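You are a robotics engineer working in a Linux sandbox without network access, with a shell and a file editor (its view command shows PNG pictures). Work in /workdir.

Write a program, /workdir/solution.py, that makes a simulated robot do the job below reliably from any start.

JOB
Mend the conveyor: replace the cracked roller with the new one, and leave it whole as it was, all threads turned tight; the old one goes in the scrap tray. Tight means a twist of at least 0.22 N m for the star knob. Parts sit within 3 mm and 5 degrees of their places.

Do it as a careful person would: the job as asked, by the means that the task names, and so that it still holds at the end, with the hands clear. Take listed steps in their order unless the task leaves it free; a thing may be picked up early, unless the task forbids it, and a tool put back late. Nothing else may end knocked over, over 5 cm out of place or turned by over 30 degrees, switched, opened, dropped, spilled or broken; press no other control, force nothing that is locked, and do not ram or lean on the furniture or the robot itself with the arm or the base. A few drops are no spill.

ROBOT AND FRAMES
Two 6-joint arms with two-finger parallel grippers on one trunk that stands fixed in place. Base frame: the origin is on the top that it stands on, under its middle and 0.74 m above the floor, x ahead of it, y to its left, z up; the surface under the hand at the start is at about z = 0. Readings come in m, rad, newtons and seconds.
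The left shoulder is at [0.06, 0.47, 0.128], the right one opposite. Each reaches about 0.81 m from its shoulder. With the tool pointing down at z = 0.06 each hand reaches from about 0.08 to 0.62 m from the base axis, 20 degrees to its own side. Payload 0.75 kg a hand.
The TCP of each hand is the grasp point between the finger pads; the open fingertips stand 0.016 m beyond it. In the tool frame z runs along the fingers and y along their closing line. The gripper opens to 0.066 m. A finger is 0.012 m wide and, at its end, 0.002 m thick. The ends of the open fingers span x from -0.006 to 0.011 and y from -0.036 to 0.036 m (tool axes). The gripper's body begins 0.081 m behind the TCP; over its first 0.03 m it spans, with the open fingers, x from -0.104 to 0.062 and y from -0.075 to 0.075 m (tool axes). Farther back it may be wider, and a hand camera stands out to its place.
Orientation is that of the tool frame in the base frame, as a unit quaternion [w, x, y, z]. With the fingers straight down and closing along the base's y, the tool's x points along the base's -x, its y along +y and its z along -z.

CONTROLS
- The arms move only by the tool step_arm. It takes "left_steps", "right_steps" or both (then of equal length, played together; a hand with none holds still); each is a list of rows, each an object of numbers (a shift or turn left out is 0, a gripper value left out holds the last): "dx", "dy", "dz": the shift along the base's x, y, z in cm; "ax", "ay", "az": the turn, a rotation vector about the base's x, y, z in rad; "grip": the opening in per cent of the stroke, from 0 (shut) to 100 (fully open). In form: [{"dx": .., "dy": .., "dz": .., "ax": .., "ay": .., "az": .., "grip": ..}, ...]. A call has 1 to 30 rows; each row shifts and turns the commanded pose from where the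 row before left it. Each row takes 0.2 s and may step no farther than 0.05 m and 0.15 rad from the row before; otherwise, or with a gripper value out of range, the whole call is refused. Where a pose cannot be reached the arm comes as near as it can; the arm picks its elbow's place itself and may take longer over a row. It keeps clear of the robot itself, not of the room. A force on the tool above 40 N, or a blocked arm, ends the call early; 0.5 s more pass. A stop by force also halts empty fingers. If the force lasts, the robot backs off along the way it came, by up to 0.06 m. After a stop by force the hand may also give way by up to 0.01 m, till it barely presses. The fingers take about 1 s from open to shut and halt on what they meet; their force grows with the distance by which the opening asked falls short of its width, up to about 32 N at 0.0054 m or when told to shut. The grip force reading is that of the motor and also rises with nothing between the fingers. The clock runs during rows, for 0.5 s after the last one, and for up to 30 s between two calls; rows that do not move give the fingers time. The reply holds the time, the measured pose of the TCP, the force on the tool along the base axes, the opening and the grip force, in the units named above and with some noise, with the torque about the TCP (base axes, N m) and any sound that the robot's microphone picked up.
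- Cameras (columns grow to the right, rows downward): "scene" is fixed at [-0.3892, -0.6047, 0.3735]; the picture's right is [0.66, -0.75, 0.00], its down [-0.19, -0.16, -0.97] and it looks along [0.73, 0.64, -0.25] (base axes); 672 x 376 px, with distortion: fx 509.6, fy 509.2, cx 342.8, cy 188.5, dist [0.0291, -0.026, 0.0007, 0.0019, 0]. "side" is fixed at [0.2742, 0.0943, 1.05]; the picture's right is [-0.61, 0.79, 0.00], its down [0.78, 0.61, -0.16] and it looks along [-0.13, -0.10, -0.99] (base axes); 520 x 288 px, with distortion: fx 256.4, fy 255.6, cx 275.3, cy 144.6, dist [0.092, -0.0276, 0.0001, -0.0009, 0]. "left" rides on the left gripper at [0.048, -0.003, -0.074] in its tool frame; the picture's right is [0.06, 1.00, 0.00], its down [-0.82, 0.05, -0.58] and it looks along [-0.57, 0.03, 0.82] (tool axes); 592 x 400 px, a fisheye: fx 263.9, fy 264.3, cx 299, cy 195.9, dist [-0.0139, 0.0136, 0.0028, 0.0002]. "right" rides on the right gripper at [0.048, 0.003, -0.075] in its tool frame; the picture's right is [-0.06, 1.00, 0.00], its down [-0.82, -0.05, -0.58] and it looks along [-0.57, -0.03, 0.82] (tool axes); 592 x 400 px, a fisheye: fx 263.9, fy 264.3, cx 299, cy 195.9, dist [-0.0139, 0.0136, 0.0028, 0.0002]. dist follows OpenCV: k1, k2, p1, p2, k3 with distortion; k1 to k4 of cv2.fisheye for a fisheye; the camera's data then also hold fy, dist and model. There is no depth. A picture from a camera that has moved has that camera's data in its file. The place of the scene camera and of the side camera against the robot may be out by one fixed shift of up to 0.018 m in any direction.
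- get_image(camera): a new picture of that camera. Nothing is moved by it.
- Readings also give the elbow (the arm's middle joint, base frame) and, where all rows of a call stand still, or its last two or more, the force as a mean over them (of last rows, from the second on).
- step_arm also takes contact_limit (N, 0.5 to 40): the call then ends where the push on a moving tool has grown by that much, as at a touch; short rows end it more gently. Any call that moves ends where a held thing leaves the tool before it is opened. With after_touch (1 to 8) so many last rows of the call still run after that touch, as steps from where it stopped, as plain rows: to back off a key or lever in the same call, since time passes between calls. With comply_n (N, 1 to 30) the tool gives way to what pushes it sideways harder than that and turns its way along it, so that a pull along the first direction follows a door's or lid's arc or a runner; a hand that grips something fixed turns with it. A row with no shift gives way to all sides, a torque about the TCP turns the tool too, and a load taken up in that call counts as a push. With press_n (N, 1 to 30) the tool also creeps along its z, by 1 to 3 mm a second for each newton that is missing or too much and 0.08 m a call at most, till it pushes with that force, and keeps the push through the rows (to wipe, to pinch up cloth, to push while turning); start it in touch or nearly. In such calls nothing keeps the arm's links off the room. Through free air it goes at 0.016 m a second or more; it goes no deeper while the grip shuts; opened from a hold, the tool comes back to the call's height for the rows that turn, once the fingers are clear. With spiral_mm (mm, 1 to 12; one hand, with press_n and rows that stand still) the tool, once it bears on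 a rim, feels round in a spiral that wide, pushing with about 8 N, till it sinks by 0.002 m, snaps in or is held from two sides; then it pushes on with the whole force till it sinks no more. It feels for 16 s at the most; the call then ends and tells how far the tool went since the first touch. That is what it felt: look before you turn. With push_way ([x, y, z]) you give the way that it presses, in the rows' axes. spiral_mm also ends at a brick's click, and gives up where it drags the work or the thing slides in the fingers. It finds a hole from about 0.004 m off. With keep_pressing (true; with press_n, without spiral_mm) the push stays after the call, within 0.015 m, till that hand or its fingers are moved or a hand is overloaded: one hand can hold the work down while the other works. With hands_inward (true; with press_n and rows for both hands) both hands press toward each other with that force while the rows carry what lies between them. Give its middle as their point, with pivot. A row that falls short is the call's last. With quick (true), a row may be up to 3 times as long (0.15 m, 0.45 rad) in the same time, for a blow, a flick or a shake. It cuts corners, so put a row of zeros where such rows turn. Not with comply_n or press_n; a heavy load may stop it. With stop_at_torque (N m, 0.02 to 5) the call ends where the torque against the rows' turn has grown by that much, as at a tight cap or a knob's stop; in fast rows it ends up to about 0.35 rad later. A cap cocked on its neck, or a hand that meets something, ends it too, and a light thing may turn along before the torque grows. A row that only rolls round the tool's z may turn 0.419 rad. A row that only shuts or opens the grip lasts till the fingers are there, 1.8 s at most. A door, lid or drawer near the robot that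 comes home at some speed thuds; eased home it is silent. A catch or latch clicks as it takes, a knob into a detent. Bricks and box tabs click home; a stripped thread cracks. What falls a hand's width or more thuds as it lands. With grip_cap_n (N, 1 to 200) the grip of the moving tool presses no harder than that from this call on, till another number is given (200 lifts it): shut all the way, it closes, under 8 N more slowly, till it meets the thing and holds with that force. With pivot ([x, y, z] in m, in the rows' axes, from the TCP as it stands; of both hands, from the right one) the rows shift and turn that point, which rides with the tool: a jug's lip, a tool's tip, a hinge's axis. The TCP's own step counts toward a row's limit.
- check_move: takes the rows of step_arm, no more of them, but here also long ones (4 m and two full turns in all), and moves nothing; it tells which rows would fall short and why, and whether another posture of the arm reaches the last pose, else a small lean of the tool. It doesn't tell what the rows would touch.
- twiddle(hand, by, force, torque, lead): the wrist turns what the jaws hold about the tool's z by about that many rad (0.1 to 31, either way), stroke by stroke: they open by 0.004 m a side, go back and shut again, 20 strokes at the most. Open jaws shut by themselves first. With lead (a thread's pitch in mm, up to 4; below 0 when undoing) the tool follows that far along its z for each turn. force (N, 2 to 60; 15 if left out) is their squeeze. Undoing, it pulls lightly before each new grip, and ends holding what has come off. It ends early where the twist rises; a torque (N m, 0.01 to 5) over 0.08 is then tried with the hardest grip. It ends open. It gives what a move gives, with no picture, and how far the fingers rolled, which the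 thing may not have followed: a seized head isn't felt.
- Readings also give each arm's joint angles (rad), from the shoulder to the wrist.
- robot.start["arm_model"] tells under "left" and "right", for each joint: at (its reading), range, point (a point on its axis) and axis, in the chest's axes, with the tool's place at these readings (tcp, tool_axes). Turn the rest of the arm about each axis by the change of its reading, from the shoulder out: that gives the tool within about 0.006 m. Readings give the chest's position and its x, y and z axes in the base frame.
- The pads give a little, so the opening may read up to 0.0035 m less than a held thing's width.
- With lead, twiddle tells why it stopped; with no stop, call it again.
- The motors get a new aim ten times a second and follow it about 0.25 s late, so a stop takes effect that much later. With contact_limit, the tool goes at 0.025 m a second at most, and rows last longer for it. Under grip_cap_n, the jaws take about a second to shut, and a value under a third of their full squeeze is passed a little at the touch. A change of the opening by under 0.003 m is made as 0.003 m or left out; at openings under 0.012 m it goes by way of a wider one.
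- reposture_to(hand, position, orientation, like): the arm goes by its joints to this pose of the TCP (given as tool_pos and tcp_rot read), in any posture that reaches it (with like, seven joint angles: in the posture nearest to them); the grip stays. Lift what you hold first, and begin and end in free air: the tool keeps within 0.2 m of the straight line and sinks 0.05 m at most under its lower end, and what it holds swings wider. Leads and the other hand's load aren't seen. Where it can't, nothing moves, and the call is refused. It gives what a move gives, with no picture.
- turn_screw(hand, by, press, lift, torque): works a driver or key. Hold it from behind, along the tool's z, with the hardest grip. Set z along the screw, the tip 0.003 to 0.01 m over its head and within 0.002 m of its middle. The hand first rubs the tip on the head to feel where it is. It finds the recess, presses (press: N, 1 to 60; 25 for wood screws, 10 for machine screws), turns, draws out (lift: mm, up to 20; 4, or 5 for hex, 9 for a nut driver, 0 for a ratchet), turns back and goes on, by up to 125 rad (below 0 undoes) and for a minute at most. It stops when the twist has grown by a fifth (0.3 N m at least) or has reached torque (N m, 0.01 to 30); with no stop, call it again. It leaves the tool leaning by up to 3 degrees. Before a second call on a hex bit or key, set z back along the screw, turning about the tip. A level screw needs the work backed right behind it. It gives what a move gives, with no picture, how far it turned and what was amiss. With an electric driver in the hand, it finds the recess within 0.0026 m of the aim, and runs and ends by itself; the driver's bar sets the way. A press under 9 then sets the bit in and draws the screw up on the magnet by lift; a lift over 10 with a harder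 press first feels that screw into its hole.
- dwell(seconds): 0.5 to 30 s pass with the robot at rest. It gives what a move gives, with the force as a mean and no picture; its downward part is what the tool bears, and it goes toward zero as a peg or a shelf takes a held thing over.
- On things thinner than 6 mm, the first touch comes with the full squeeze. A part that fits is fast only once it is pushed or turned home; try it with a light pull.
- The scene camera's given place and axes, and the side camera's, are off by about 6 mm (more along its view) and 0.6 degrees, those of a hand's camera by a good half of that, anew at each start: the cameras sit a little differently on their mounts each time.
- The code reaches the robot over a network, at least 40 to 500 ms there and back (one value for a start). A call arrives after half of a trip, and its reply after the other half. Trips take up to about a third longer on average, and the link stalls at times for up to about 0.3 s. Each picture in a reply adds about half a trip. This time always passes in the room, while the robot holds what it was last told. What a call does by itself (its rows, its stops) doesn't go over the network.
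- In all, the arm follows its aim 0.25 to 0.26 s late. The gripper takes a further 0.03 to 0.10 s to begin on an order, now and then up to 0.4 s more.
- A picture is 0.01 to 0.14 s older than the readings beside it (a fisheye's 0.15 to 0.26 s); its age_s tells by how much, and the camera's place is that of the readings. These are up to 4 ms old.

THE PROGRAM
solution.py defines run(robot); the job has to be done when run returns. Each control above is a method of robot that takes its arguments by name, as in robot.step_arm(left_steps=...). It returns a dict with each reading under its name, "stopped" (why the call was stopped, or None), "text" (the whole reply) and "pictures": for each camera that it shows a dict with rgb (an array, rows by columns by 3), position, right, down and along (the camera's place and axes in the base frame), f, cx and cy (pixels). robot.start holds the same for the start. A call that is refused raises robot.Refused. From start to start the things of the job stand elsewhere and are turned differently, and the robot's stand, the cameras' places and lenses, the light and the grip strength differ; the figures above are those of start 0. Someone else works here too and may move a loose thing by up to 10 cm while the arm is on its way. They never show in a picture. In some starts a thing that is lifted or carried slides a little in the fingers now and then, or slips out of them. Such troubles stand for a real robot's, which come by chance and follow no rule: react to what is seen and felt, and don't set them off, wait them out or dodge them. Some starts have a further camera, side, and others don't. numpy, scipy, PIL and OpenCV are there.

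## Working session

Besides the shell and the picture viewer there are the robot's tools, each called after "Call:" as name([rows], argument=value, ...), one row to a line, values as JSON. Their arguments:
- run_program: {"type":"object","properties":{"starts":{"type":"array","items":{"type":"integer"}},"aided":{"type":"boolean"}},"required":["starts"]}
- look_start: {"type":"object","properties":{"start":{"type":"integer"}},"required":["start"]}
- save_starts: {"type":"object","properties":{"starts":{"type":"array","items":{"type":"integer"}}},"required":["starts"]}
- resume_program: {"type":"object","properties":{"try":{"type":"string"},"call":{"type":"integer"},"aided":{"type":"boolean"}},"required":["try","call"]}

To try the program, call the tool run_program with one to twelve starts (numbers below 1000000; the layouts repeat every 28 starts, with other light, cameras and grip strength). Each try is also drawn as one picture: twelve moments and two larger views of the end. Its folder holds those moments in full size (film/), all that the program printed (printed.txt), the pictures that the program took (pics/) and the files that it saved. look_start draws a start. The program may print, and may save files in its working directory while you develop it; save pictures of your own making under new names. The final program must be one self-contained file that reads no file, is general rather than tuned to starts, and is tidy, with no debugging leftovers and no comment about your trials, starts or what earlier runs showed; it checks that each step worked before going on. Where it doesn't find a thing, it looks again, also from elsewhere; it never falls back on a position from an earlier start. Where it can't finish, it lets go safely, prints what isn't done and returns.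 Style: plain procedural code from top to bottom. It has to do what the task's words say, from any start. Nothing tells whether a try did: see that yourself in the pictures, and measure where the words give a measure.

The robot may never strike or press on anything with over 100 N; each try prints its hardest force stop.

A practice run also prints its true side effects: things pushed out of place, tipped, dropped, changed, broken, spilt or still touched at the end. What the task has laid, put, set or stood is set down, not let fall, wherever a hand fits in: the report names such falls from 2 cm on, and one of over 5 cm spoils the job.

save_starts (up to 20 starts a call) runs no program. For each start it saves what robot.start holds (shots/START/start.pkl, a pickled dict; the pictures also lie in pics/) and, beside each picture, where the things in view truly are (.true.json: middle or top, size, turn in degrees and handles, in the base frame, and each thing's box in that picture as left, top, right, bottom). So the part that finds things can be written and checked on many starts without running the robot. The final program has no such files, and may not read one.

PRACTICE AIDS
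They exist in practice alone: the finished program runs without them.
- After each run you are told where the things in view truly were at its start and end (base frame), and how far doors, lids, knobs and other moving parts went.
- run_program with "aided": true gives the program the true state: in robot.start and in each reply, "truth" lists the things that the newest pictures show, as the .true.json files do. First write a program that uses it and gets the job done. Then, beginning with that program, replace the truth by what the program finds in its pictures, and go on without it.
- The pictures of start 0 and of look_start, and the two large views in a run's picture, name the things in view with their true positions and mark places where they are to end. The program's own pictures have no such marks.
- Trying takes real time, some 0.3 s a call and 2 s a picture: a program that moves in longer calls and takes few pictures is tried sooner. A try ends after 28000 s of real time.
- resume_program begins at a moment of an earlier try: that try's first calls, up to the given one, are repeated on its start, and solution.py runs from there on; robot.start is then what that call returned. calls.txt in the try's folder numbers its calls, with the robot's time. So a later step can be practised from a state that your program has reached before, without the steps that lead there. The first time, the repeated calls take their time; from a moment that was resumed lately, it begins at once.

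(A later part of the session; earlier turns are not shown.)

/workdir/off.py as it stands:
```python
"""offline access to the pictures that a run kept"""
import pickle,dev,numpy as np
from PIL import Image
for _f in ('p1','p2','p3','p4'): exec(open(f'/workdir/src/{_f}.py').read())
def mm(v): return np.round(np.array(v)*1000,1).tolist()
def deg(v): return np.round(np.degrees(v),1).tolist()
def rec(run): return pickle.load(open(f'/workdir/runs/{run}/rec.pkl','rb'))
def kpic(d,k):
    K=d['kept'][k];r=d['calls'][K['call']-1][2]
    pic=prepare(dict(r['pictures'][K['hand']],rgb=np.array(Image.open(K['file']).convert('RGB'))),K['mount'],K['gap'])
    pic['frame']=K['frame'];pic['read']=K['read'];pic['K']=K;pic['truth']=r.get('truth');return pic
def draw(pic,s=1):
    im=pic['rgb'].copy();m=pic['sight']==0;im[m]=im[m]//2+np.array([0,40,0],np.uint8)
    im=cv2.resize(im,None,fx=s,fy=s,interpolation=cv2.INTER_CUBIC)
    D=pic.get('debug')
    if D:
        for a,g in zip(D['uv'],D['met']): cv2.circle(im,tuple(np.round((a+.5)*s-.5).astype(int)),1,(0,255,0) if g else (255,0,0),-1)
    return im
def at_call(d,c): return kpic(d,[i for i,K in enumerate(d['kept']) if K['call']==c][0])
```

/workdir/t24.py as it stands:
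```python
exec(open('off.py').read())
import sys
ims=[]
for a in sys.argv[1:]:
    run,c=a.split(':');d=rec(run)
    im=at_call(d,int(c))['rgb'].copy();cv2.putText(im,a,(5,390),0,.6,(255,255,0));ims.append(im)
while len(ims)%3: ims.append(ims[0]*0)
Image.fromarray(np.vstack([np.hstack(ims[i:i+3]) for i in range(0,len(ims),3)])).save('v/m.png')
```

Call:
run_program(starts=[144,146,152,154,157,167])

```text
start 144: the program ran to its end; ended at 649 s after 326 calls; force stops 0; side effects: none; picture: runs/034_start144/film.png
truly, at the start (base frame, m): yellow roller middle [0.18, 0.07, 0.046], turned -90.0 degrees; yellow roller middle [0.18, 0.01, 0.046], turned -90.0 degrees; new roller middle [0.055, -0.194, 0.016], turned 137.0 degrees; yellow roller middle [0.18, -0.11, 0.046], turned -90.0 degrees; side guide middle [0.25, -0.02, 0.063], turned -90.0 degrees; side guide middle [0.11, -0.02, 0.063], turned 90.0 degrees; star knob middle [0.252, -0.021, 0.075], turned -90.0 degrees; star knob middle [0.108, -0.021, 0.075], turned -90.0 degrees; cracked roller middle [0.18, -0.05, 0.046], turned -90.0 degrees; scrap top [0.246, 0.254, 0.004], turned -97.0 degrees; leaflet middle [0.467, -0.084, 0.133], turned -93.0 degrees; scrap tray middle [0.246, 0.254, 0.018], turned -97.0 degrees
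truly, at the end (base frame, m): yellow roller middle [0.18, 0.07, 0.046], turned -90.0 degrees; yellow roller middle [0.18, 0.01, 0.046], turned -90.0 degrees; new roller middle [0.055, -0.194, 0.016], turned 137.0 degrees; yellow roller middle [0.18, -0.11, 0.045], turned -90.0 degrees; side guide middle [0.229, -0.335, 0.015], turned 74.0 degrees; side guide middle [0.11, -0.02, 0.063], turned 90.0 degrees; star knob middle [-0.14, -0.246, 0.021], turned -6.0 degrees; star knob middle [0.108, -0.021, 0.075], turned -90.0 degrees; cracked roller middle [0.18, -0.05, 0.046], turned -90.0 degrees; scrap top [0.246, 0.254, 0.004], turned -97.0 degrees; scrap tray middle [0.246, 0.254, 0.018], turned -97.0 degrees; leaflet middle [0.467, -0.084, 0.133], turned -93.0 degrees
Given up: the far guide had to be tipped back first. Not done: put in far guide
real 902 cpu 143 pics 45

start 146: the program ran to its end; ended at 678 s after 257 calls; force stops 2, the hardest at 40 N; side effects: none; picture: runs/034_start146/film.png
truly, at the start (base frame, m): yellow roller middle [0.18, 0.12, 0.046], turned -90.0 degrees; yellow roller middle [0.18, 0.06, 0.046], turned -90.0 degrees; new roller middle [0.242, -0.268, 0.016], turned 58.0 degrees; yellow roller middle [0.18, -0.06, 0.046], turned -90.0 degrees; side guide middle [0.25, 0.03, 0.063], turned -90.0 degrees; side guide middle [0.11, 0.03, 0.063], turned 90.0 degrees; star knob middle [0.252, 0.029, 0.075], turned -90.0 degrees; star knob middle [0.108, 0.029, 0.075], turned -90.0 degrees; cracked roller middle [0.18, 0.0, 0.046], turned -90.0 degrees; scrap top [0.235, 0.351, 0.004], turned -121.0 degrees; leaflet middle [0.43, -0.06, 0.133], turned -93.0 degrees; scrap tray middle [0.235, 0.351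, 0.018], turned -121.0 degrees
truly, at the end (base frame, m): yellow roller middle [0.18, 0.12, 0.046], turned -90.0 degrees; yellow roller middle [0.18, 0.06, 0.046], turned -90.0 degrees; new roller middle [0.242, -0.268, 0.016], turned 58.0 degrees; yellow roller middle [0.18, -0.06, 0.046], turned -90.0 degrees; side guide middle [0.035, 0.171, 0.003], turned -87.0 degrees; side guide middle [0.11, 0.03, 0.063], turned 90.0 degrees; star knob middle [0.251, 0.217, 0.021], turned -26.0 degrees; star knob middle [0.108, 0.029, 0.075], turned -90.0 degrees; cracked roller middle [0.18, 0.0, 0.046], turned -90.0 degrees; scrap top [0.235, 0.351, 0.004], turned -121.0 degrees; scrap tray middle [0.235, 0.351, 0.018], turned -121.0 degrees; leaflet middle [0.43, -0.06, 0.133], turned -93.0 degrees
Given up: the far guide is not in the fingers. Not done: step far guide, step far guide, put in far guide
real 988 cpu 275 pics 37

start 152: the program ran to its end; ended at 490 s after 238 calls; force stops 0; side effects: none; picture: runs/034_start152/film.png
truly, at the start (base frame, m): yellow roller middle [0.33, -0.03, 0.046], turned -90.0 degrees; yellow roller middle [0.33, -0.09, 0.046], turned -90.0 degrees; new roller middle [0.483, -0.194, 0.016], turned -3.0 degrees; yellow roller middle [0.33, -0.21, 0.046], turned -90.0 degrees; side guide middle [0.4, -0.12, 0.063], turned -90.0 degrees; side guide middle [0.26, -0.12, 0.063], turned 90.0 degrees; star knob middle [0.402, -0.121, 0.075], turned -90.0 degrees; star knob middle [0.258, -0.121, 0.075], turned -90.0 degrees; cracked roller middle [0.33, -0.15, 0.046], turned -90.0 degrees; scrap top [0.303, 0.165, 0.004], turned -80.0 degrees; scrap tray middle [0.303, 0.165, 0.018], turned -80.0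 degrees; leaflet middle [0.632, -0.198, 0.133], turned -91.0 degrees
truly, at the end (base frame, m): yellow roller middle [0.33, -0.03, 0.046], turned -90.0 degrees; yellow roller middle [0.33, -0.09, 0.046], turned -90.0 degrees; new roller middle [0.483, -0.194, 0.016], turned -3.0 degrees; yellow roller middle [0.33, -0.21, 0.046], turned -90.0 degrees; side guide middle [0.25, -0.302, 0.015], turned -71.0 degrees; side guide middle [0.26, -0.12, 0.063], turned 90.0 degrees; star knob middle [0.404, -0.407, 0.021], turned 11.0 degrees; star knob middle [0.258, -0.121, 0.075], turned -90.0 degrees; cracked roller middle [0.33, -0.15, 0.046], turned -90.0 degrees; scrap top [0.303, 0.165, 0.004], turned -80.0 degrees; scrap tray middle [0.303, 0.165, 0.018], turned -80.0 degrees; leaflet middle [0.632, -0.198, 0.133], turned -91.0 degrees
Given up: the far guide had to be tipped back first. Not done: step far guide, step far guide, put in far guide
real 617 cpu 82 pics 33

start 154: the program ran to its end; ended at 552 s after 276 calls; force stops 0; side effects: none; picture: runs/034_start154/film.png
truly, at the start (base frame, m): yellow roller middle [0.23, 0.12, 0.046], turned -90.0 degrees; yellow roller middle [0.23, 0.06, 0.046], turned -90.0 degrees; new roller middle [0.282, -0.156, 0.016], turned 78.0 degrees; yellow roller middle [0.23, -0.06, 0.046], turned -90.0 degrees; side guide middle [0.3, 0.03, 0.063], turned -90.0 degrees; side guide middle [0.16, 0.03, 0.063], turned 90.0 degrees; star knob middle [0.302, 0.029, 0.075], turned -90.0 degrees; star knob middle [0.158, 0.029, 0.075], turned -90.0 degrees; cracked roller middle [0.23, 0.0, 0.046], turned -90.0 degrees; scrap top [0.399, 0.3, 0.004], turned -60.0 degrees; leaflet middle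 [0.504, -0.056, 0.133], turned -93.0 degrees; scrap tray middle [0.399, 0.3, 0.018], turned -60.0 degrees
truly, at the end (base frame, m): yellow roller middle [0.23, 0.12, 0.045], turned -90.0 degrees; yellow roller middle [0.23, 0.06, 0.046], turned -90.0 degrees; new roller middle [0.282, -0.156, 0.016], turned 78.0 degrees; yellow roller middle [0.23, -0.06, 0.046], turned -90.0 degrees; side guide middle [0.1, 0.175, 0.015], turned -110.0 degrees; side guide middle [0.16, 0.03, 0.063], turned 90.0 degrees; star knob middle [0.301, 0.231, 0.021], turned -30.0 degrees; star knob middle [0.158, 0.029, 0.075], turned -90.0 degrees; cracked roller middle [0.23, 0.0, 0.046], turned -90.0 degrees; scrap top [0.399, 0.3, 0.004], turned -60.0 degrees; scrap tray middle [0.399, 0.3, 0.018], turned -60.0 degrees; leaflet middle [0.504, -0.056, 0.133], turned -93.0 degrees
Given up: the far guide had to be tipped back first. Not done: step far guide, step far guide, put in far guide
real 743 cpu 108 pics 36

start 157: the program ran to its end; ended at 777 s after 346 calls; force stops 0; side effects: none; picture: runs/034_start157/film.png
truly, at the start (base frame, m): yellow roller middle [0.28, 0.12, 0.046], turned -90.0 degrees; yellow roller middle [0.28, 0.06, 0.046], turned -90.0 degrees; new roller middle [0.374, -0.306, 0.016], turned 46.0 degrees; yellow roller middle [0.28, -0.06, 0.046], turned -90.0 degrees; side guide middle [0.35, 0.03, 0.063], turned -90.0 degrees; side guide middle [0.21, 0.03, 0.063], turned 90.0 degrees; star knob middle [0.352, 0.029, 0.075], turned -90.0 degrees; star knob middle [0.208, 0.029, 0.075], turned -90.0 degrees; cracked roller middle [0.28, 0.0, 0.046], turned -90.0 degrees; scrap top [0.329, 0.35, 0.004], turned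 -80.0 degrees; leaflet middle [0.545, 0.044, 0.133], turned -91.0 degrees; scrap tray middle [0.329, 0.35, 0.018], turned -80.0 degrees
truly, at the end (base frame, m): yellow roller middle [0.28, 0.12, 0.045], turned -90.0 degrees; yellow roller middle [0.28, 0.06, 0.046], turned -90.0 degrees; new roller middle [0.374, -0.306, 0.016], turned 46.0 degrees; yellow roller middle [0.28, -0.06, 0.046], turned -90.0 degrees; side guide middle [0.35, 0.03, 0.063], turned -90.0 degrees; side guide middle [0.21, 0.03, 0.063], turned 90.0 degrees; star knob middle [0.204, 0.247, 0.021], turned -38.0 degrees; star knob middle [0.208, 0.029, 0.075], turned -90.0 degrees; cracked roller middle [0.28, 0.0, 0.046], turned -90.0 degrees; scrap tray middle [0.33, 0.35, 0.018], turned -80.0 degrees; leaflet middle [0.545, 0.044, 0.133], turned -91.0 degrees
The conveyor is mended.
real 1091 cpu 253 pics 46

start 167: the program ran to its end; ended at 1374 s after 715 calls; force stops 0; side effects: none; picture: runs/034_start167/film.png
truly, at the start (base frame, m): yellow roller middle [0.23, -0.03, 0.046], turned -90.0 degrees; yellow roller middle [0.23, -0.09, 0.046], turned -90.0 degrees; new roller middle [0.078, -0.142, 0.016], turned -6.0 degrees; yellow roller middle [0.23, -0.21, 0.046], turned -90.0 degrees; side guide middle [0.3, -0.12, 0.063], turned -90.0 degrees; side guide middle [0.16, -0.12, 0.063], turned 90.0 degrees; star knob middle [0.302, -0.121, 0.075], turned -90.0 degrees; star knob middle [0.158, -0.121, 0.075], turned -90.0 degrees; cracked roller middle [0.23, -0.15, 0.046], turned -90.0 degrees; scrap top [0.417, 0.15, 0.004], turned -102.0 degrees; leaflet middle [0.471, -0.184, 0.133], turned -94.0 degrees; scrap tray middle [0.417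, 0.15, 0.018], turned -102.0 degrees
truly, at the end (base frame, m): yellow roller middle [0.229, -0.03, 0.045], turned -90.0 degrees; yellow roller middle [0.23, -0.09, 0.046], turned -90.0 degrees; new roller middle [0.118, -0.151, 0.016], turned 168.0 degrees; yellow roller middle [0.229, -0.21, 0.045], turned -90.0 degrees; side guide middle [0.387, -0.647, 0.013], turned 179.0 degrees; side guide middle [0.16, -0.12, 0.063], turned 90.0 degrees; star knob middle [0.378, -0.592, 0.021], turned -1.0 degrees; star knob middle [0.158, -0.121, 0.075], turned -90.0 degrees; cracked roller middle [0.23, -0.15, 0.046], turned -90.0 degrees; scrap top [0.417, 0.15, 0.004], turned -102.0 degrees; leaflet middle [0.489, -0.18, 0.133], turned -91.0 degrees; scrap tray middle [0.417, 0.15, 0.018], turned -102.0 degrees
Given up: the far guide does not go into its seat. Not done: put in far guide
real 2027 cpu 180 pics 73
```

```bash
cd /workdir; for s in 144 152 154 157; do echo == $s; awk '$1>36' runs/034_start$s/o.txt | grep -E "INJECT|TROUBLE|spot .* (0\.[5-9][0-9]*|1.0) \[|grasped|laid|STOP|look" | cut -c1-130 | head -34; done
```

```text
== 144
68 150.4 laid far knob -0.6
82 172.4 grasped far guide 3.2 33.5
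87 180.7 INJECT drop [67.6, -198.3, 83.8] 86.4
92 187.9 spot far guide guide 0.76 1.0 [279.9, -237.8, -3.1] 71.6
92 187.9 spot far guide fallen guide 0.8 0.83 [283.6, -255.9, -42.6] 71.6
92 187.9 spot far guide leaning guide 0.66 0.88 [278.5, -236.7, 2.5] 72.0
95 198.3 look far guide 1.0 [-0.3, 0.6, -0.0] [-0.1, -0.3, -0.0] False
100 203.6 look far guide 1.0 [0.1, -0.5, -0.0] [-0.1, -0.4, 0.0] False
103 208.9 grasped far guide 3.2 33.0
107 215.6 INJECT drop [72.7, -196.9, 83.6] 109.5
112 223.2 spot far guide guide 0.74 0.81 [253.1, -229.2, 12.6] 108.5
112 223.2 spot far guide fallen guide 0.71 0.75 [251.7, -225.2, -0.7] 108.6
112 223.2 spot far guide leaning guide 0.65 0.85 [249.6, -224.8, 25.5] 110.9
121 244.0 grasped far guide 27.4 33.2
131 257.6 laid far guide 6.8
133 261.1 TROUBLE the far guide had to be laid flat first
138 268.9 spot far guide guide 0.88 1.0 [259.3, -327.7, -0.1] 91.7
138 268.9 spot far guide fallen guide 0.93 0.84 [261.7, -327.9, -24.9] 91.7
138 268.9 spot far guide leaning guide 0.77 0.9 [259.1, -327.9, 0.9] 91.8
141 279.8 look far guide 1.0 [2.0, -2.2, -0.1] [0.4, -0.8, -0.1] False
146 285.3 look far guide 1.0 [0.3, -0.4, -0.1] [0.6, -0.8, -0.1] False
149 290.6 grasped far guide 3.2 33.1
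153 297.5 INJECT drop [63.1, -148.0, 79.4] 99.9
158 304.9 spot far guide guide 0.55 0.52 [232.1, -179.1, 4.9] 88.6
158 304.9 spot far guide guide 0.52 0.52 [232.1, -179.1, 4.9] 88.6
158 304.9 spot far guide guide 0.42 0.63 [232.1, -165.7, 7.2] 88.5
158 304.9 spot far guide fallen guide 0.41 0.5 [228.7, -171.7, 16.6] 88.5
158 304.9 spot far guide fallen guide 0.37 0.51 [230.4, -181.4, 2.0] 88.6
158 304.9 spot far guide fallen guide 0.32 0.7 [232.2, -166.4, 25.3] 85.3
158 304.9 spot far guide leaning guide 0.55 0.68 [252.9, -185.7, 43.1] -88.9
165 344.8 grasped far guide 25.6 32.7
175 363.6 laid far guide 7.9
177 367.2 TROUBLE the far guide had to be laid flat first
182 375.0 spot far guide guide 0.8 0.85 [266.1, -331.3, -35.4] 91.3
== 152
72 167.6 laid far knob -1.6
83 189.6 grasped far guide 3.2 32.4
88 198.5 INJECT drop [-79.6, -174.4, 93.0] 75.3
93 206.3 spot far guide guide 0.71 0.76 [167.9, -314.6, -0.3] 96.4
93 206.3 spot far guide fallen guide 0.84 1.0 [169.9, -314.6, -0.2] 96.4
93 206.3 spot far guide leaning guide 0.59 0.67 [197.6, -315.2, 2.8] -83.6
96 219.1 look far guide 1.0 [-0.5, -1.6, 0.2] [0.1, 0.6, -0.8] False
101 225.2 look far guide 0.97 [1.8, -0.9, -0.1] [0.0, -0.1, -0.7] False
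105 234.2 TROUBLE the far guide had to be tipped back first
111 243.9 spot far guide guide 0.95 0.79 [192.6, -325.4, 25.9] 98.7
111 243.9 spot far guide fallen guide 0.82 0.99 [193.2, -313.4, 0.6] 98.8
111 243.9 spot far guide leaning guide 0.87 0.7 [191.1, -315.0, 25.4] 98.9
114 256.7 look far guide 1.0 [1.8, 0.2, -0.1] [0.3, 0.0, -1.0] False
119 262.8 look far guide 1.0 [0.7, -0.7, -0.0] [0.0, 0.1, -0.7] False
123 271.6 TROUBLE the far guide had to be tipped back first
129 280.9 spot far guide guide 0.92 0.75 [215.4, -319.8, 25.0] 94.0
129 280.9 spot far guide fallen guide 0.84 0.94 [217.2, -307.4, -0.5] 94.1
129 280.9 spot far guide leaning guide 0.83 0.67 [214.5, -308.0, 25.1] 94.1
132 294.0 look far guide 1.0 [1.1, 0.1, -0.1] [0.7, -0.0, -0.9] False
137 300.2 look far guide 0.94 [0.7, -1.2, -0.2] [0.7, -0.4, -0.7] False
141 309.1 TROUBLE the far guide had to be tipped back first
147 318.8 spot far guide guide 0.88 0.88 [221.6, -314.5, 3.6] 111.5
147 318.8 spot far guide fallen guide 0.86 1.0 [221.0, -317.6, -0.9] 111.5
147 318.8 spot far guide leaning guide 0.79 0.79 [223.3, -318.6, 3.4] 111.5
150 327.4 look far guide 1.0 [-0.7, -0.7, -0.1] [0.6, 0.2, -0.0] True
155 333.1 look far guide 0.99 [1.2, -1.5, 0.0] [0.4, 0.4, -0.5] False
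159 342.0 TROUBLE the far guide had to be tipped back first
165 351.4 spot far guide guide 0.88 0.88 [222.7, -319.0, 3.9] 111.6
165 351.4 spot far guide fallen guide 0.86 1.0 [220.4, -317.8, -1.0] 111.6
165 351.4 spot far guide leaning guide 0.78 0.78 [222.8, -319.1, 3.9] 111.6
168 360.4 look far guide 1.0 [-0.5, -0.8, 0.1] [0.5, 0.6, 0.0] True
173 366.2 look far guide 0.98 [1.3, -0.7, 0.1] [0.5, 0.5, -0.6] False
177 375.3 TROUBLE the far guide had to be tipped back first
183 384.1 spot far guide guide 0.88 0.88 [223.0, -319.3, 3.7] 111.6
== 154
80 167.6 laid far knob 0.2
93 190.3 grasped far guide 3.4 32.8
98 197.9 INJECT drop [-0.9, 135.6, 76.6] 102.0
103 205.0 spot far guide guide 0.61 0.57 [221.9, 187.7, 7.8] 112.3
103 205.0 spot far guide fallen guide 0.48 0.53 [222.7, 182.6, 2.7] 112.3
103 205.0 spot far guide leaning guide 0.64 0.76 [219.6, 188.9, 49.7] 109.2
112 241.7 grasped far guide 3.8 33.1
121 255.3 laid far guide 12.0
123 259.3 TROUBLE the far guide had to be laid flat first
128 267.3 spot far guide guide 0.95 0.8 [-15.0, 198.0, 22.9] 89.1
128 267.3 spot far guide fallen guide 0.9 0.99 [-14.5, 201.6, 3.0] 89.1
128 267.3 spot far guide leaning guide 0.86 0.7 [-14.9, 210.8, 23.5] 89.3
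131 280.0 look far guide 1.0 [0.5, -3.5, 0.2] [-0.0, 0.5, 0.5] False
136 285.6 look far guide 1.0 [0.6, -2.3, 0.2] [0.3, 0.4, 0.4] False
140 294.0 TROUBLE the far guide had to be tipped back first
146 303.6 spot far guide guide 0.93 0.77 [11.2, 217.4, 30.3] 80.6
146 303.6 spot far guide fallen guide 0.84 0.99 [11.9, 204.1, 2.3] 80.6
146 303.6 spot far guide leaning guide 0.87 0.68 [39.2, 199.4, 5.8] -99.3
149 317.1 look far guide 1.0 [0.1, -2.6, 0.2] [-0.2, 0.6, 0.6] False
154 322.8 look far guide 1.0 [0.9, -1.5, 0.3] [0.1, 0.7, 0.4] False
158 331.1 TROUBLE the far guide had to be tipped back first
164 340.8 spot far guide guide 0.87 0.81 [40.5, 212.7, 30.0] 71.5
164 340.8 spot far guide fallen guide 0.78 0.99 [39.3, 200.6, 2.3] 71.5
164 340.8 spot far guide leaning guide 0.77 0.71 [40.3, 212.3, 30.1] 71.6
167 353.9 look far guide 1.0 [0.5, -3.3, 0.3] [-0.1, 1.0, 0.6] False
172 359.6 look far guide 1.0 [0.4, -1.0, 0.3] [0.1, 0.8, 0.3] False
176 368.1 TROUBLE the far guide had to be tipped back first
182 378.2 spot far guide guide 0.93 0.78 [57.1, 176.5, 29.0] 74.9
182 378.2 spot far guide fallen guide 0.85 0.99 [63.3, 190.3, 2.1] 75.0
182 378.2 spot far guide leaning guide 0.83 0.7 [64.0, 202.2, 28.7] 75.1
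185 390.5 look far guide 1.0 [-0.1, -0.8, 0.2] [0.1, 0.6, 0.2] True
190 395.8 look far guide 1.0 [0.8, -0.6, 0.1] [0.1, 0.4, 0.3] False
195 404.6 STOP stopped in row 10 (left hand): the force on the tool changed by as much as was asked; the commanded pose now l [-0.
197 407.7 TROUBLE the far guide had to be tipped back first
== 157
77 161.2 laid far knob -0.9
91 183.9 grasped far guide 3.2 32.8
96 192.8 INJECT drop [-47.0, 184.1, 76.1] 89.8
102 201.1 spot far guide guide 0.8 0.69 [251.8, 213.7, 3.3] 89.5
102 201.1 spot far guide fallen guide 0.73 0.61 [253.8, 221.1, -10.7] 89.4
102 201.1 spot far guide leaning guide 0.77 0.84 [243.1, 212.6, 34.8] 85.3
111 225.2 grasped far guide 29.2 32.3
121 239.3 laid far guide 7.3
123 242.9 TROUBLE the far guide had to be laid flat first
128 250.5 spot far guide guide 0.83 0.99 [48.9, 177.0, -2.1] 87.9
128 250.5 spot far guide fallen guide 0.88 0.85 [51.9, 177.3, -28.7] 87.8
128 250.5 spot far guide leaning guide 0.71 0.87 [48.5, 176.8, -0.4] 88.1
131 261.1 look far guide 1.0 [1.1, 0.1, -0.1] [1.2, -1.0, 0.6] False
136 266.5 look far guide 1.0 [0.2, -0.7, -0.1] [1.1, -1.0, 0.2] False
139 271.7 grasped far guide 3.4 33.2
143 278.8 INJECT drop [-30.0, 167.5, 94.9] 99.6
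148 285.5 spot far guide guide 0.72 0.53 [237.4, 219.2, -0.9] 109.3
148 285.5 spot far guide guide 0.64 0.57 [248.3, 184.2, 8.3] 109.4
148 285.5 spot far guide fallen guide 0.54 0.5 [250.7, 208.5, -10.4] 112.1
148 285.5 spot far guide leaning guide 0.76 0.64 [238.2, 183.5, 73.0] 106.7
151 317.1 look far guide 0.51 [-4.3, -0.9, -0.0] [0.0, -0.1, -3.1] True
151 317.1 spot far guide guide 0.53 0.51 [252.5, 154.2, 0.1] 106.3
151 317.1 spot far guide guide 0.46 0.53 [236.9, 207.5, 0.1] 106.3
151 317.1 spot far guide guide 0.37 0.59 [274.6, 77.2, 0.1] 106.2
151 317.1 spot far guide fallen guide 0.27 0.5 [244.5, 173.5, 0.1] 106.3
151 317.1 spot far guide fallen guide 0.27 0.64 [225.4, 238.9, 0.3] 106.2
151 317.1 spot far guide leaning guide 0.53 0.74 [249.0, 187.1, 30.9] 106.5
160 355.8 grasped far guide 23.3 33.0
186 404.1 laid far guide 4.7
188 407.5 TROUBLE the far guide had to be laid flat first
193 415.2 spot far guide guide 0.96 0.77 [141.4, 201.6, 29.9] 90.3
193 415.2 spot far guide fallen guide 0.85 0.99 [144.5, 199.9, 0.7] 90.3
193 415.2 spot far guide leaning guide 0.87 0.69 [172.3, 200.0, 4.1] -89.7
196 427.0 look far guide 1.0 [-0.3, -0.9, 0.1] [0.1, 0.2, 0.4] True
```

```bash
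cd /workdir && for s in 167; do echo == $s; awk '$1>36' runs/034_start$s/o.txt | grep -E "INJECT|TROUBLE|spot .* (0\.[7-9][0-9]*|1.0) \[|grasped|laid|STOP|home|held|=====|place" | cut -c1-150 | head -70; done; awk '$1>36' runs/034_start146/o.txt | grep -E "INJECT|TROUBLE|grasped|laid|STOP" | cut -c1-170 | head -20
```

```text
== 167
71 144.2 held far knob 39 1.0 [1.6, -1.4, -1.1] [0.3, -0.6, -74.4] is [1.2, 0.9, 44.8]
76 151.4 laid far knob 2.5
78 154.3 ===== step far guide
89 168.9 grasped far guide 3.2 33.7
94 176.5 INJECT drop [72.7, -205.4, 78.4] 79.4
99 183.4 spot far guide guide 0.84 1.0 [310.0, -320.8, 0.7] 78.4
99 183.4 spot far guide fallen guide 0.9 0.83 [310.5, -333.7, -25.8] 78.3
99 183.4 spot far guide leaning guide 0.72 0.9 [309.8, -320.9, 1.2] 78.4
99 183.4 ===== step far guide
110 200.7 grasped far guide 3.2 33.0
114 206.4 INJECT drop [75.6, -155.6, 91.6] 107.5
119 213.4 spot far guide leaning guide 0.58 0.8 [303.6, -287.6, 43.2] 110.1
128 236.6 grasped far guide 29.4 33.2
129 237.9 STOP stopped in row 4 (right hand): the held thing left the tool; the commanded pose is now the measured one [-0.1 -1.1 -4.7] -0.02
135 243.9 held far guide 0 0 [-0.0, 0.0, -0.0] [-0.0, 0.0, -0.0] is [0.8, -12.0, 12.2]
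135 243.9 place far guide [316.0, -528.0] 0.7 room 28.0 merit 16.6
140 254.0 held far guide 0 0 [-0.0, 0.0, -0.0] [-0.0, 0.0, -0.0] is [0.8, -12.0, 12.2]
140 254.0 place far guide [148.0, 72.0] -179.3 room 28.0 merit 7.4
145 266.8 held far guide 0 0 [-0.0, 0.0, -0.0] [-0.0, 0.0, -0.0] is [0.8, -12.0, 12.2]
145 266.8 place far guide [224.0, -616.0] -179.3 room 16.0 merit -5.3
150 280.0 held far guide 0 0 [-0.0, 0.0, -0.0] [-0.0, 0.0, -0.0] is [0.8, -12.0, 12.2]
150 280.0 TROUBLE no bare place is found for the far guide
150 280.0 ===== step far guide
151 282.0 place far guide [-36.0, -200.0] 90.7 room 29.6 merit 21.2
157 298.4 held far guide 0 0 [-0.0, 0.0, -0.0] [-0.0, 0.0, -0.0] is [0.8, -12.0, 12.2]
157 298.4 place far guide [-88.0, -244.0] 90.7 room 8.0 merit -0.0
162 306.8 held far guide 0 0 [-0.0, 0.0, -0.0] [-0.0, 0.0, -0.0] is [0.8, -12.0, 12.2]
162 306.8 place far guide [20.0, -236.0] 90.7 room 8.0 merit -2.5
167 321.5 held far guide 0 0 [-0.0, 0.0, -0.0] [-0.0, 0.0, -0.0] is [0.8, -12.0, 12.2]
185 350.3 spot far guide guide 0.73 0.97 [27.2, -241.5, -1.7] 73.6
185 350.3 spot far guide fallen guide 0.81 0.9 [29.6, -257.6, -36.3] 73.4
185 350.3 spot far guide leaning guide 0.62 0.86 [27.0, -241.3, -0.9] 73.6
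185 350.3 ===== step far guide
197 367.1 grasped far guide 3.2 33.5
202 383.5 INJECT drop [70.5, -196.0, 91.3] 91.9
207 390.1 spot far guide guide 0.94 0.73 [299.4, -339.5, 35.8] 73.9
207 390.1 spot far guide fallen guide 0.81 0.99 [310.9, -322.4, -1.4] 73.9
207 390.1 ===== put_in far guide
221 414.9 TROUBLE the far guide had to be tipped back first
221 414.9 ===== put_in far guide
227 422.9 spot far guide fallen guide 0.69 0.76 [320.0, -330.4, 22.5] 76.6
230 439.2 spot far guide fallen guide 0.46 0.78 [369.1, -284.1, 42.8] -103.0
230 439.2 spot far guide leaning guide 0.63 0.72 [350.9, -332.9, 34.0] -103.2
237 459.8 TROUBLE the far guide is not in the fingers
237 459.8 ===== put_in far guide
243 468.9 spot far guide guide 0.85 0.73 [346.4, -337.7, 24.1] -103.5
243 468.9 spot far guide fallen guide 0.66 0.72 [346.1, -337.4, 3.6] -103.4
243 468.9 spot far guide leaning guide 0.84 0.7 [348.3, -332.4, 9.3] -103.7
251 491.7 grasped far guide 37.1 32.9
252 493.3 TROUBLE there is no room to lay the far guide
252 493.3 ===== put_in far guide
275 525.4 spot far guide guide 0.85 0.81 [325.7, -331.6, -1.2] 74.5
275 525.4 spot far guide fallen guide 0.93 0.71 [349.0, -329.0, 20.9] -105.4
275 525.4 spot far guide leaning guide 0.71 0.75 [351.6, -336.0, 0.9] -105.8
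286 550.5 grasped far guide 3.2 33.7
291 557.0 held far guide 165 0.9 [-0.5, -0.1, -1.7] [0.0, 0.2, 0.2] is [12.2, -0.1, 27.3]
293 558.7 held far guide 168 0.93 [-0.4, -0.0, -0.4] [0.0, 0.3, -0.0] is [11.9, -0.1, 26.8]
300 566.5 home far guide 15.9 [0.1, 1.5, 15.8]
301 583.3 STOP  [3.6 3.3 9.2] -0.07
304 586.5 home FELT far guide 15.3 [5.3, 3.5, 15.2]
307 589.2 held far guide 165 0.9 [0.9, 0.1, -0.5] [0.0, 1.5, 0.2] is [12.7, -0.0, 26.3]
310 592.9 home far guide 15.5 [0.9, 1.3, 15.5]
311 609.7 STOP  [-3.1 -4.3  2.5] -0.02
314 612.9 home FELT far guide 15.5 [9.8, -2.3, 15.4]
317 615.7 held far guide 163 0.9 [-0.1, -0.1, -0.3] [0.0, 0.5, -0.1] is [12.6, -0.1, 26.0]
321 620.5 home far guide 16.1 [1.1, 1.4, 16.1]
322 637.3 STOP  [-2.2 -2.9  1.2] -0.02
325 640.5 home FELT far guide 15.7 [4.8, 1.5, 15.6]
328 643.6 held far guide 161 0.9 [-0.1, -0.0, -0.1] [0.0, 0.4, -0.0] is [12.5, -0.1, 25.9]
331 647.0 home far guide 16.1 [0.8, 0.9, 16.0]
73 154.3 laid far knob 1.1
87 177.2 grasped far guide 3.1 32.5
92 185.0 INJECT drop [-80.0, 136.6, 94.6] 94.5
104 225.1 STOP stopped in row 1 (left hand): the force on the tool passed its limit at 40 N (the readings are from after the  [-1.1  2.8 23.8] -0.07
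105 226.0 TROUBLE the far guide is not in the fingers
122 274.5 STOP stopped in row 1 (left hand): the held thing left the tool; the commanded pose is now the measured one [0.4 0.5 2.4] 0.02
123 275.4 TROUBLE the far guide is not in the fingers
140 324.1 TROUBLE the far guide is not in the fingers
158 378.8 TROUBLE the far guide is not in the fingers
176 430.6 STOP stopped in row 1 (left hand): the held thing left the tool; the commanded pose is now the measured one [0.5 1.7 6.8] 0.0
177 431.5 TROUBLE the far guide is not in the fingers
197 500.6 grasped far guide 4.3 32.7
198 501.8 STOP stopped in row 3 (left hand): the held thing left the tool; the commanded pose is now the measured one [-0.7  0.5 -2.2] 0.0
199 502.7 TROUBLE the far guide has left the fingers
219 572.6 TROUBLE the far guide is not in the fingers
236 621.9 STOP stopped in row 1 (left hand): the force on the tool passed its limit at 40 N (the readings are from after the  [0.  0.7 0.4] 0.04
237 622.8 TROUBLE the far guide is not in the fingers
253 670.3 TROUBLE the far guide is not in the fingers
```

```bash
cd /workdir && python3 t24.py 034_start167:119 034_start167:135 034_start167:140 034_start167:275 034_start167:291 034_start167:293 && python3 - <<'E'
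import pickle
d=pickle.load(open('runs/034_start167/rec.pkl','rb'))
for k in range(126,136): 
    r=d['calls'][k][2]; print(k+1,d['calls'][k][0],r['right_finger_gap'],r['right_grasp_force'],r['stopped'] and r['stopped'][:60])
E
```

```text
127 step_arm 0.0599 0.1 None
128 step_arm 0.0294 33.2 None
129 step_arm 0.0032 32.9 stopped in row 4 (right hand): the held thing left the tool;
130 reposture_to 0.0032 32.6 None
131 reposture_to 0.0032 32.8 None
132 step_arm 0.0032 32.8 None
133 step_arm 0.0032 33.3 None
134 step_arm 0.0032 32.5 NoneTraceback (most recent call last):
  File "<stdin>", line 4, in <module>
KeyError: 'right_finger_gap'
```

View /workdir/v/m.png

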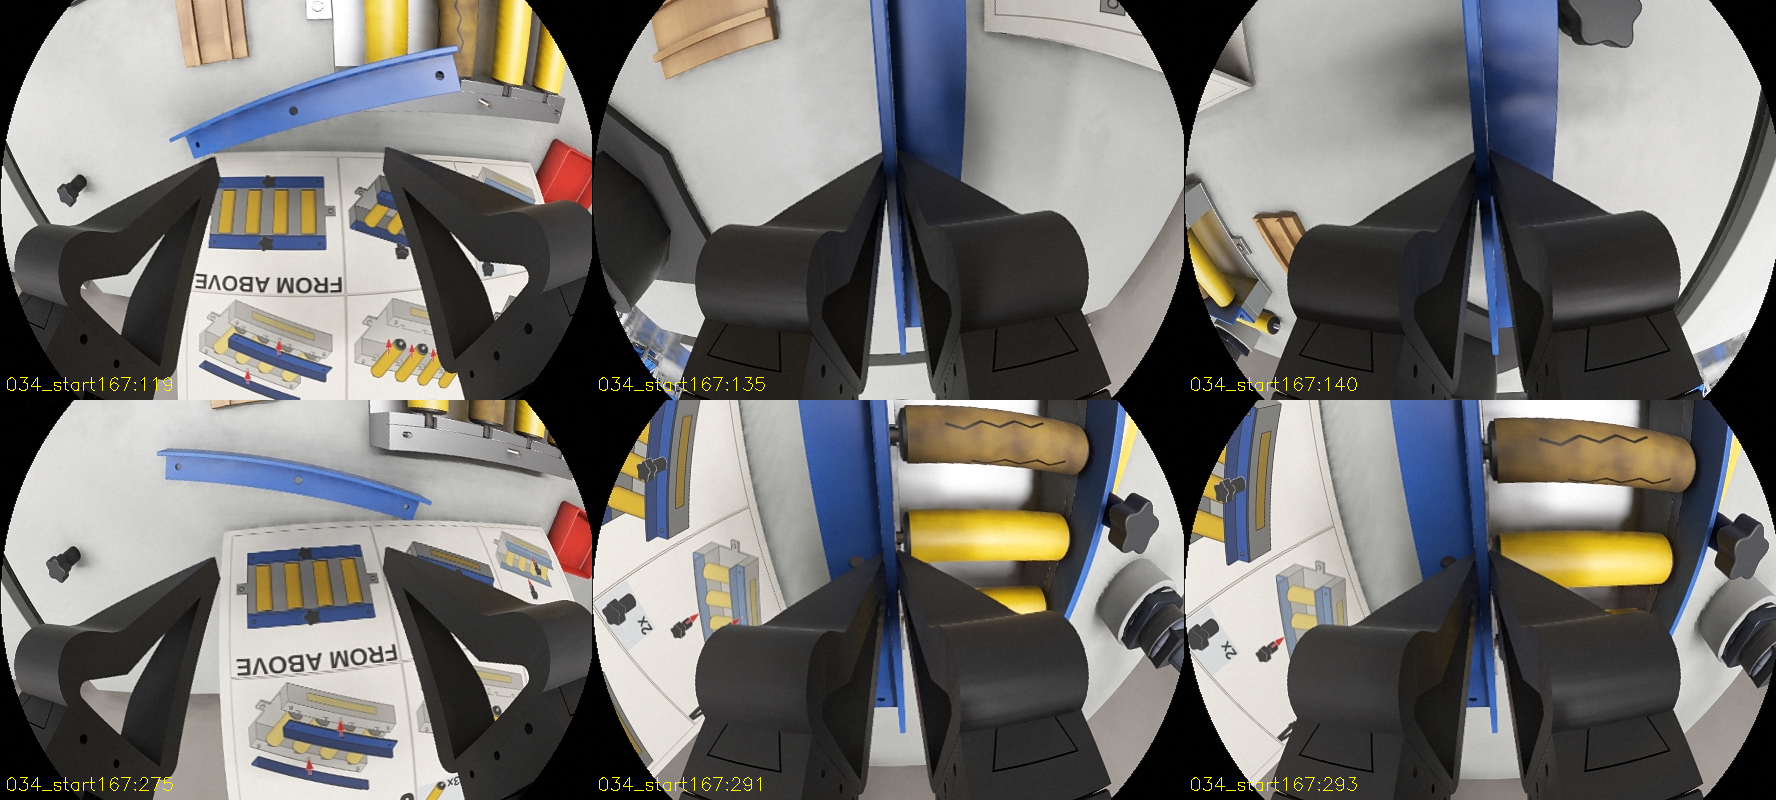

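```bash
cd /workdir && awk '$1>=252 && $1<=293' runs/034_start167/o.txt | grep -vE "settle|choose|travel" | cut -c1-150; awk '$1>331' runs/034_start167/o.txt | grep -E "TROUBLE|spot .* (0\.[7-9][0-9]*|1.0) \[|grasped|laid|look|held|place" | cut -c1-150 | head -48
```

```text
252 493.3 TROUBLE there is no room to lay the far guide
252 493.3 ===== put_in far guide
254 502.4   lower 55.4 [-0.6, 0.0, 55.4] [0.4 0.7 0.3]
255 503.4   lower 51.4 [0.1, -0.1, 51.3] [-0.2  0.8  1.4]
256 504.4   lower 47.4 [-0.3, -0.4, 47.9] [1.  0.5 1.2]
257 505.4   lower 43.4 [0.2, 0.1, 43.3] [0.8 0.  0.5]
258 506.4   lower 39.4 [-0.5, 0.3, 40.2] [0.1 1.  0.3]
259 507.4   lower 35.4 [-0.3, 0.5, 35.6] [1.5 0.  0.3]
260 508.4   lower 31.4 [0.7, 0.4, 31.5] [-0.4  1.   1.8]
261 509.4   lower 27.4 [-0.2, 0.1, 28.1] [0.1 0.3 2.4]
262 510.4   lower 23.4 [-0.9, 0.3, 22.6] [-0.6 -1.7  1. ]
263 511.4   lower 19.4 [-0.8, 0.3, 19.5] [-0.2  0.2  2.3]
264 512.3   lower 15.4 [0.2, 0.6, 16.6] [-0.2  0.3  1.2]
265 513.3   lower 11.4 [-0.3, 0.5, 11.5] [0.3 0.9 2.3]
266 514.5   lower 7.4 [-0.4, -0.0, 6.9] [-3.2 -0.2  0.2]
267 515.7   lower 3.4 [0.4, 0.4, 3.8] [-0.7 -0.1  1.6]
268 516.7   lower -0.6 [0.6, 0.6, 3.0] [-4.  -0.2 17.8]
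275 525.4 spot far guide guide 0.85 0.81 [325.7, -331.6, -1.2] 74.5
275 525.4 spot far guide fallen guide 0.93 0.71 [349.0, -329.0, 20.9] -105.4
275 525.4 spot far guide leaning guide 0.71 0.75 [351.6, -336.0, 0.9] -105.8
278 541.2 look far guide 0.96 [1.4, 1.2, -0.0] [-0.9, -0.2, 0.5] False
283 545.9 look far guide 0.94 [-0.3, 0.9, -0.1] [-0.4, -0.7, 0.5] False
286 550.5 grasped far guide 3.2 33.7
291 557.0 locate FAILED 68 0.27
291 557.0 locate right 236 0.9 [-0.1, 0.3, 2.3] [1.8, 3.3, -4.1] at [60.8, 18.6, 118.4] roll -0.6
291 557.0 held far guide 165 0.9 [-0.5, -0.1, -1.7] [0.0, 0.2, 0.2] is [12.2, -0.1, 27.3]
293 558.7 locate right 192 0.93 [0.1, 0.0, 1.7] [1.9, 3.4, -4.4] at [58.6, 12.6, 101.1] roll -0.6
293 558.7 held far guide 168 0.93 [-0.4, -0.0, -0.4] [0.0, 0.3, -0.0] is [11.9, -0.1, 26.8]
336 668.8 TROUBLE the far guide does not go into its seat
337 670.4 place far guide [368.0, -632.0] 0.7 room 8.0 merit -5.6
342 683.5 held far guide 164 0.92 [-0.1, -0.1, 0.4] [0.0, 0.3, -0.1] is [12.4, -0.2, 26.2]
347 690.1 laid far guide 2.0
354 697.5 look far guide 0.97 [-1.6, -5.5, -0.1] [-0.9, 2.3, -0.5] False
359 702.0 look far guide 0.76 [-0.5, 2.5, -0.1] [-1.5, 0.8, 0.3] False
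363 709.9 grasped far guide 3.2 33.1
369 722.8 held far guide 146 0.82 [0.9, -0.1, -2.1] [0.0, 1.2, 0.2] is [13.0, -0.1, 27.2]
371 724.4 held far guide 153 0.86 [-0.1, -0.0, -1.2] [0.0, 0.6, -0.0] is [13.0, -0.1, 26.0]
383 753.2 held far guide 158 0.88 [0.5, -0.0, -0.5] [0.0, 1.0, 0.1] is [13.5, -0.1, 25.5]
397 783.4 held far guide 156 0.89 [0.5, -0.0, -0.4] [0.0, 1.0, -0.0] is [13.9, -0.1, 25.0]
412 814.7 held far guide 153 0.86 [0.4, 0.0, -0.2] [0.0, 0.9, 0.0] is [14.3, -0.1, 24.8]
425 838.9 TROUBLE the far guide does not go into its seat
431 851.8 held far guide 152 0.89 [-0.1, -0.1, 0.2] [0.0, 0.4, -0.2] is [14.3, -0.2, 25.1]
436 858.6 laid far guide 1.9
443 866.3 look far guide 0.97 [-0.1, -6.1, -0.1] [-1.1, 1.5, -0.9] False
448 870.8 look far guide 0.76 [-0.1, 2.7, -0.1] [-1.4, 0.8, 0.0] False
451 878.1 grasped far guide 3.4 33.1
457 891.5 held far guide 157 0.86 [0.1, -0.1, -3.0] [0.0, 0.5, 0.1] is [12.1, -0.1, 25.2]
460 894.1 held far guide 158 0.86 [0.0, 0.1, -1.4] [0.0, 0.6, 0.0] is [12.1, -0.0, 23.8]
474 925.5 held far guide 157 0.86 [0.2, -0.1, -0.7] [0.0, 0.8, -0.0] is [12.3, -0.1, 23.1]
488 956.1 held far guide 161 0.89 [0.5, 0.1, -0.3] [0.0, 1.0, 0.1] is [12.7, -0.0, 22.9]
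503 980.2 held far guide 149 0.83 [0.1, -0.1, -0.3] [0.0, 0.6, -0.1] is [12.8, -0.1, 22.6]
515 1010.3 TROUBLE the far guide does not go into its seat
521 1023.1 held far guide 155 0.88 [0.4, -0.1, 0.2] [0.0, 0.8, -0.1] is [13.2, -0.2, 22.8]
526 1029.8 laid far guide 1.6
533 1037.5 look far guide 0.92 [-1.4, -6.1, -0.2] [-1.3, 0.9, -0.8] False
538 1041.8 look far guide 0.76 [-0.7, 3.3, -0.1] [-1.0, 0.6, 0.1] False
543 1051.7 grasped far guide 3.2 33.5
549 1064.6 held far guide 145 0.81 [0.4, -0.1, -1.6] [0.0, 0.6, 0.1] is [13.0, -0.1, 27.3]
552 1067.2 held far guide 156 0.87 [0.1, 0.1, -1.1] [0.0, 0.5, -0.0] is [13.0, -0.0, 26.2]
565 1096.9 held far guide 152 0.84 [-0.0, -0.1, -0.7] [0.0, 0.4, 0.1] is [13.0, -0.1, 25.5]
576 1124.2 held far guide 154 0.85 [-0.1, 0.0, -0.4] [0.0, 0.4, 0.0] is [13.0, -0.1, 25.1]
592 1156.6 held far guide 149 0.84 [0.1, 0.0, -0.3] [0.0, 0.5, 0.0] is [13.1, -0.1, 24.8]
605 1188.3 TROUBLE the far guide does not go into its seat
611 1201.1 held far guide 155 0.87 [0.1, -0.1, 0.2] [0.0, 0.4, -0.2] is [13.1, -0.2, 25.0]
616 1207.8 laid far guide 2.6
623 1215.2 look far guide 0.97 [2.0, -5.2, -0.1] [-1.3, 1.2, -1.1] False
628 1219.8 look far guide 0.76 [0.5, 1.8, -0.1] [-1.5, 0.6, 0.2] False
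631 1227.4 grasped far guide 3.2 33.3
637 1240.8 held far guide 158 0.87 [-0.0, -0.1, -2.3] [0.0, 0.4, 0.1] is [11.8, -0.1, 25.6]
641 1244.5 held far guide 164 0.9 [-0.1, -0.0, -1.0] [0.0, 0.5, 0.0] is [11.7, -0.1, 24.5]
656 1276.3 held far guide 161 0.88 [0.1, 0.0, -0.6] [0.0, 0.7, 0.1] is [11.8, -0.1, 23.9]
671 1300.2 held far guide 157 0.87 [0.1, 0.0, -0.4] [0.0, 0.6, -0.0] is [11.8, -0.1, 23.5]
686 1324.6 held far guide 164 0.9 [0.1, -0.0, -0.2] [0.0, 0.6, -0.0] is [11.9, -0.1, 23.3]
698 1346.5 TROUBLE the far guide does not go into its seat
704 1359.2 held far guide 162 0.9 [-0.2, -0.1, 0.4] [0.0, 0.1, -0.1] is [11.8, -0.2, 23.7]
710 1366.8 laid far guide 1.8
```

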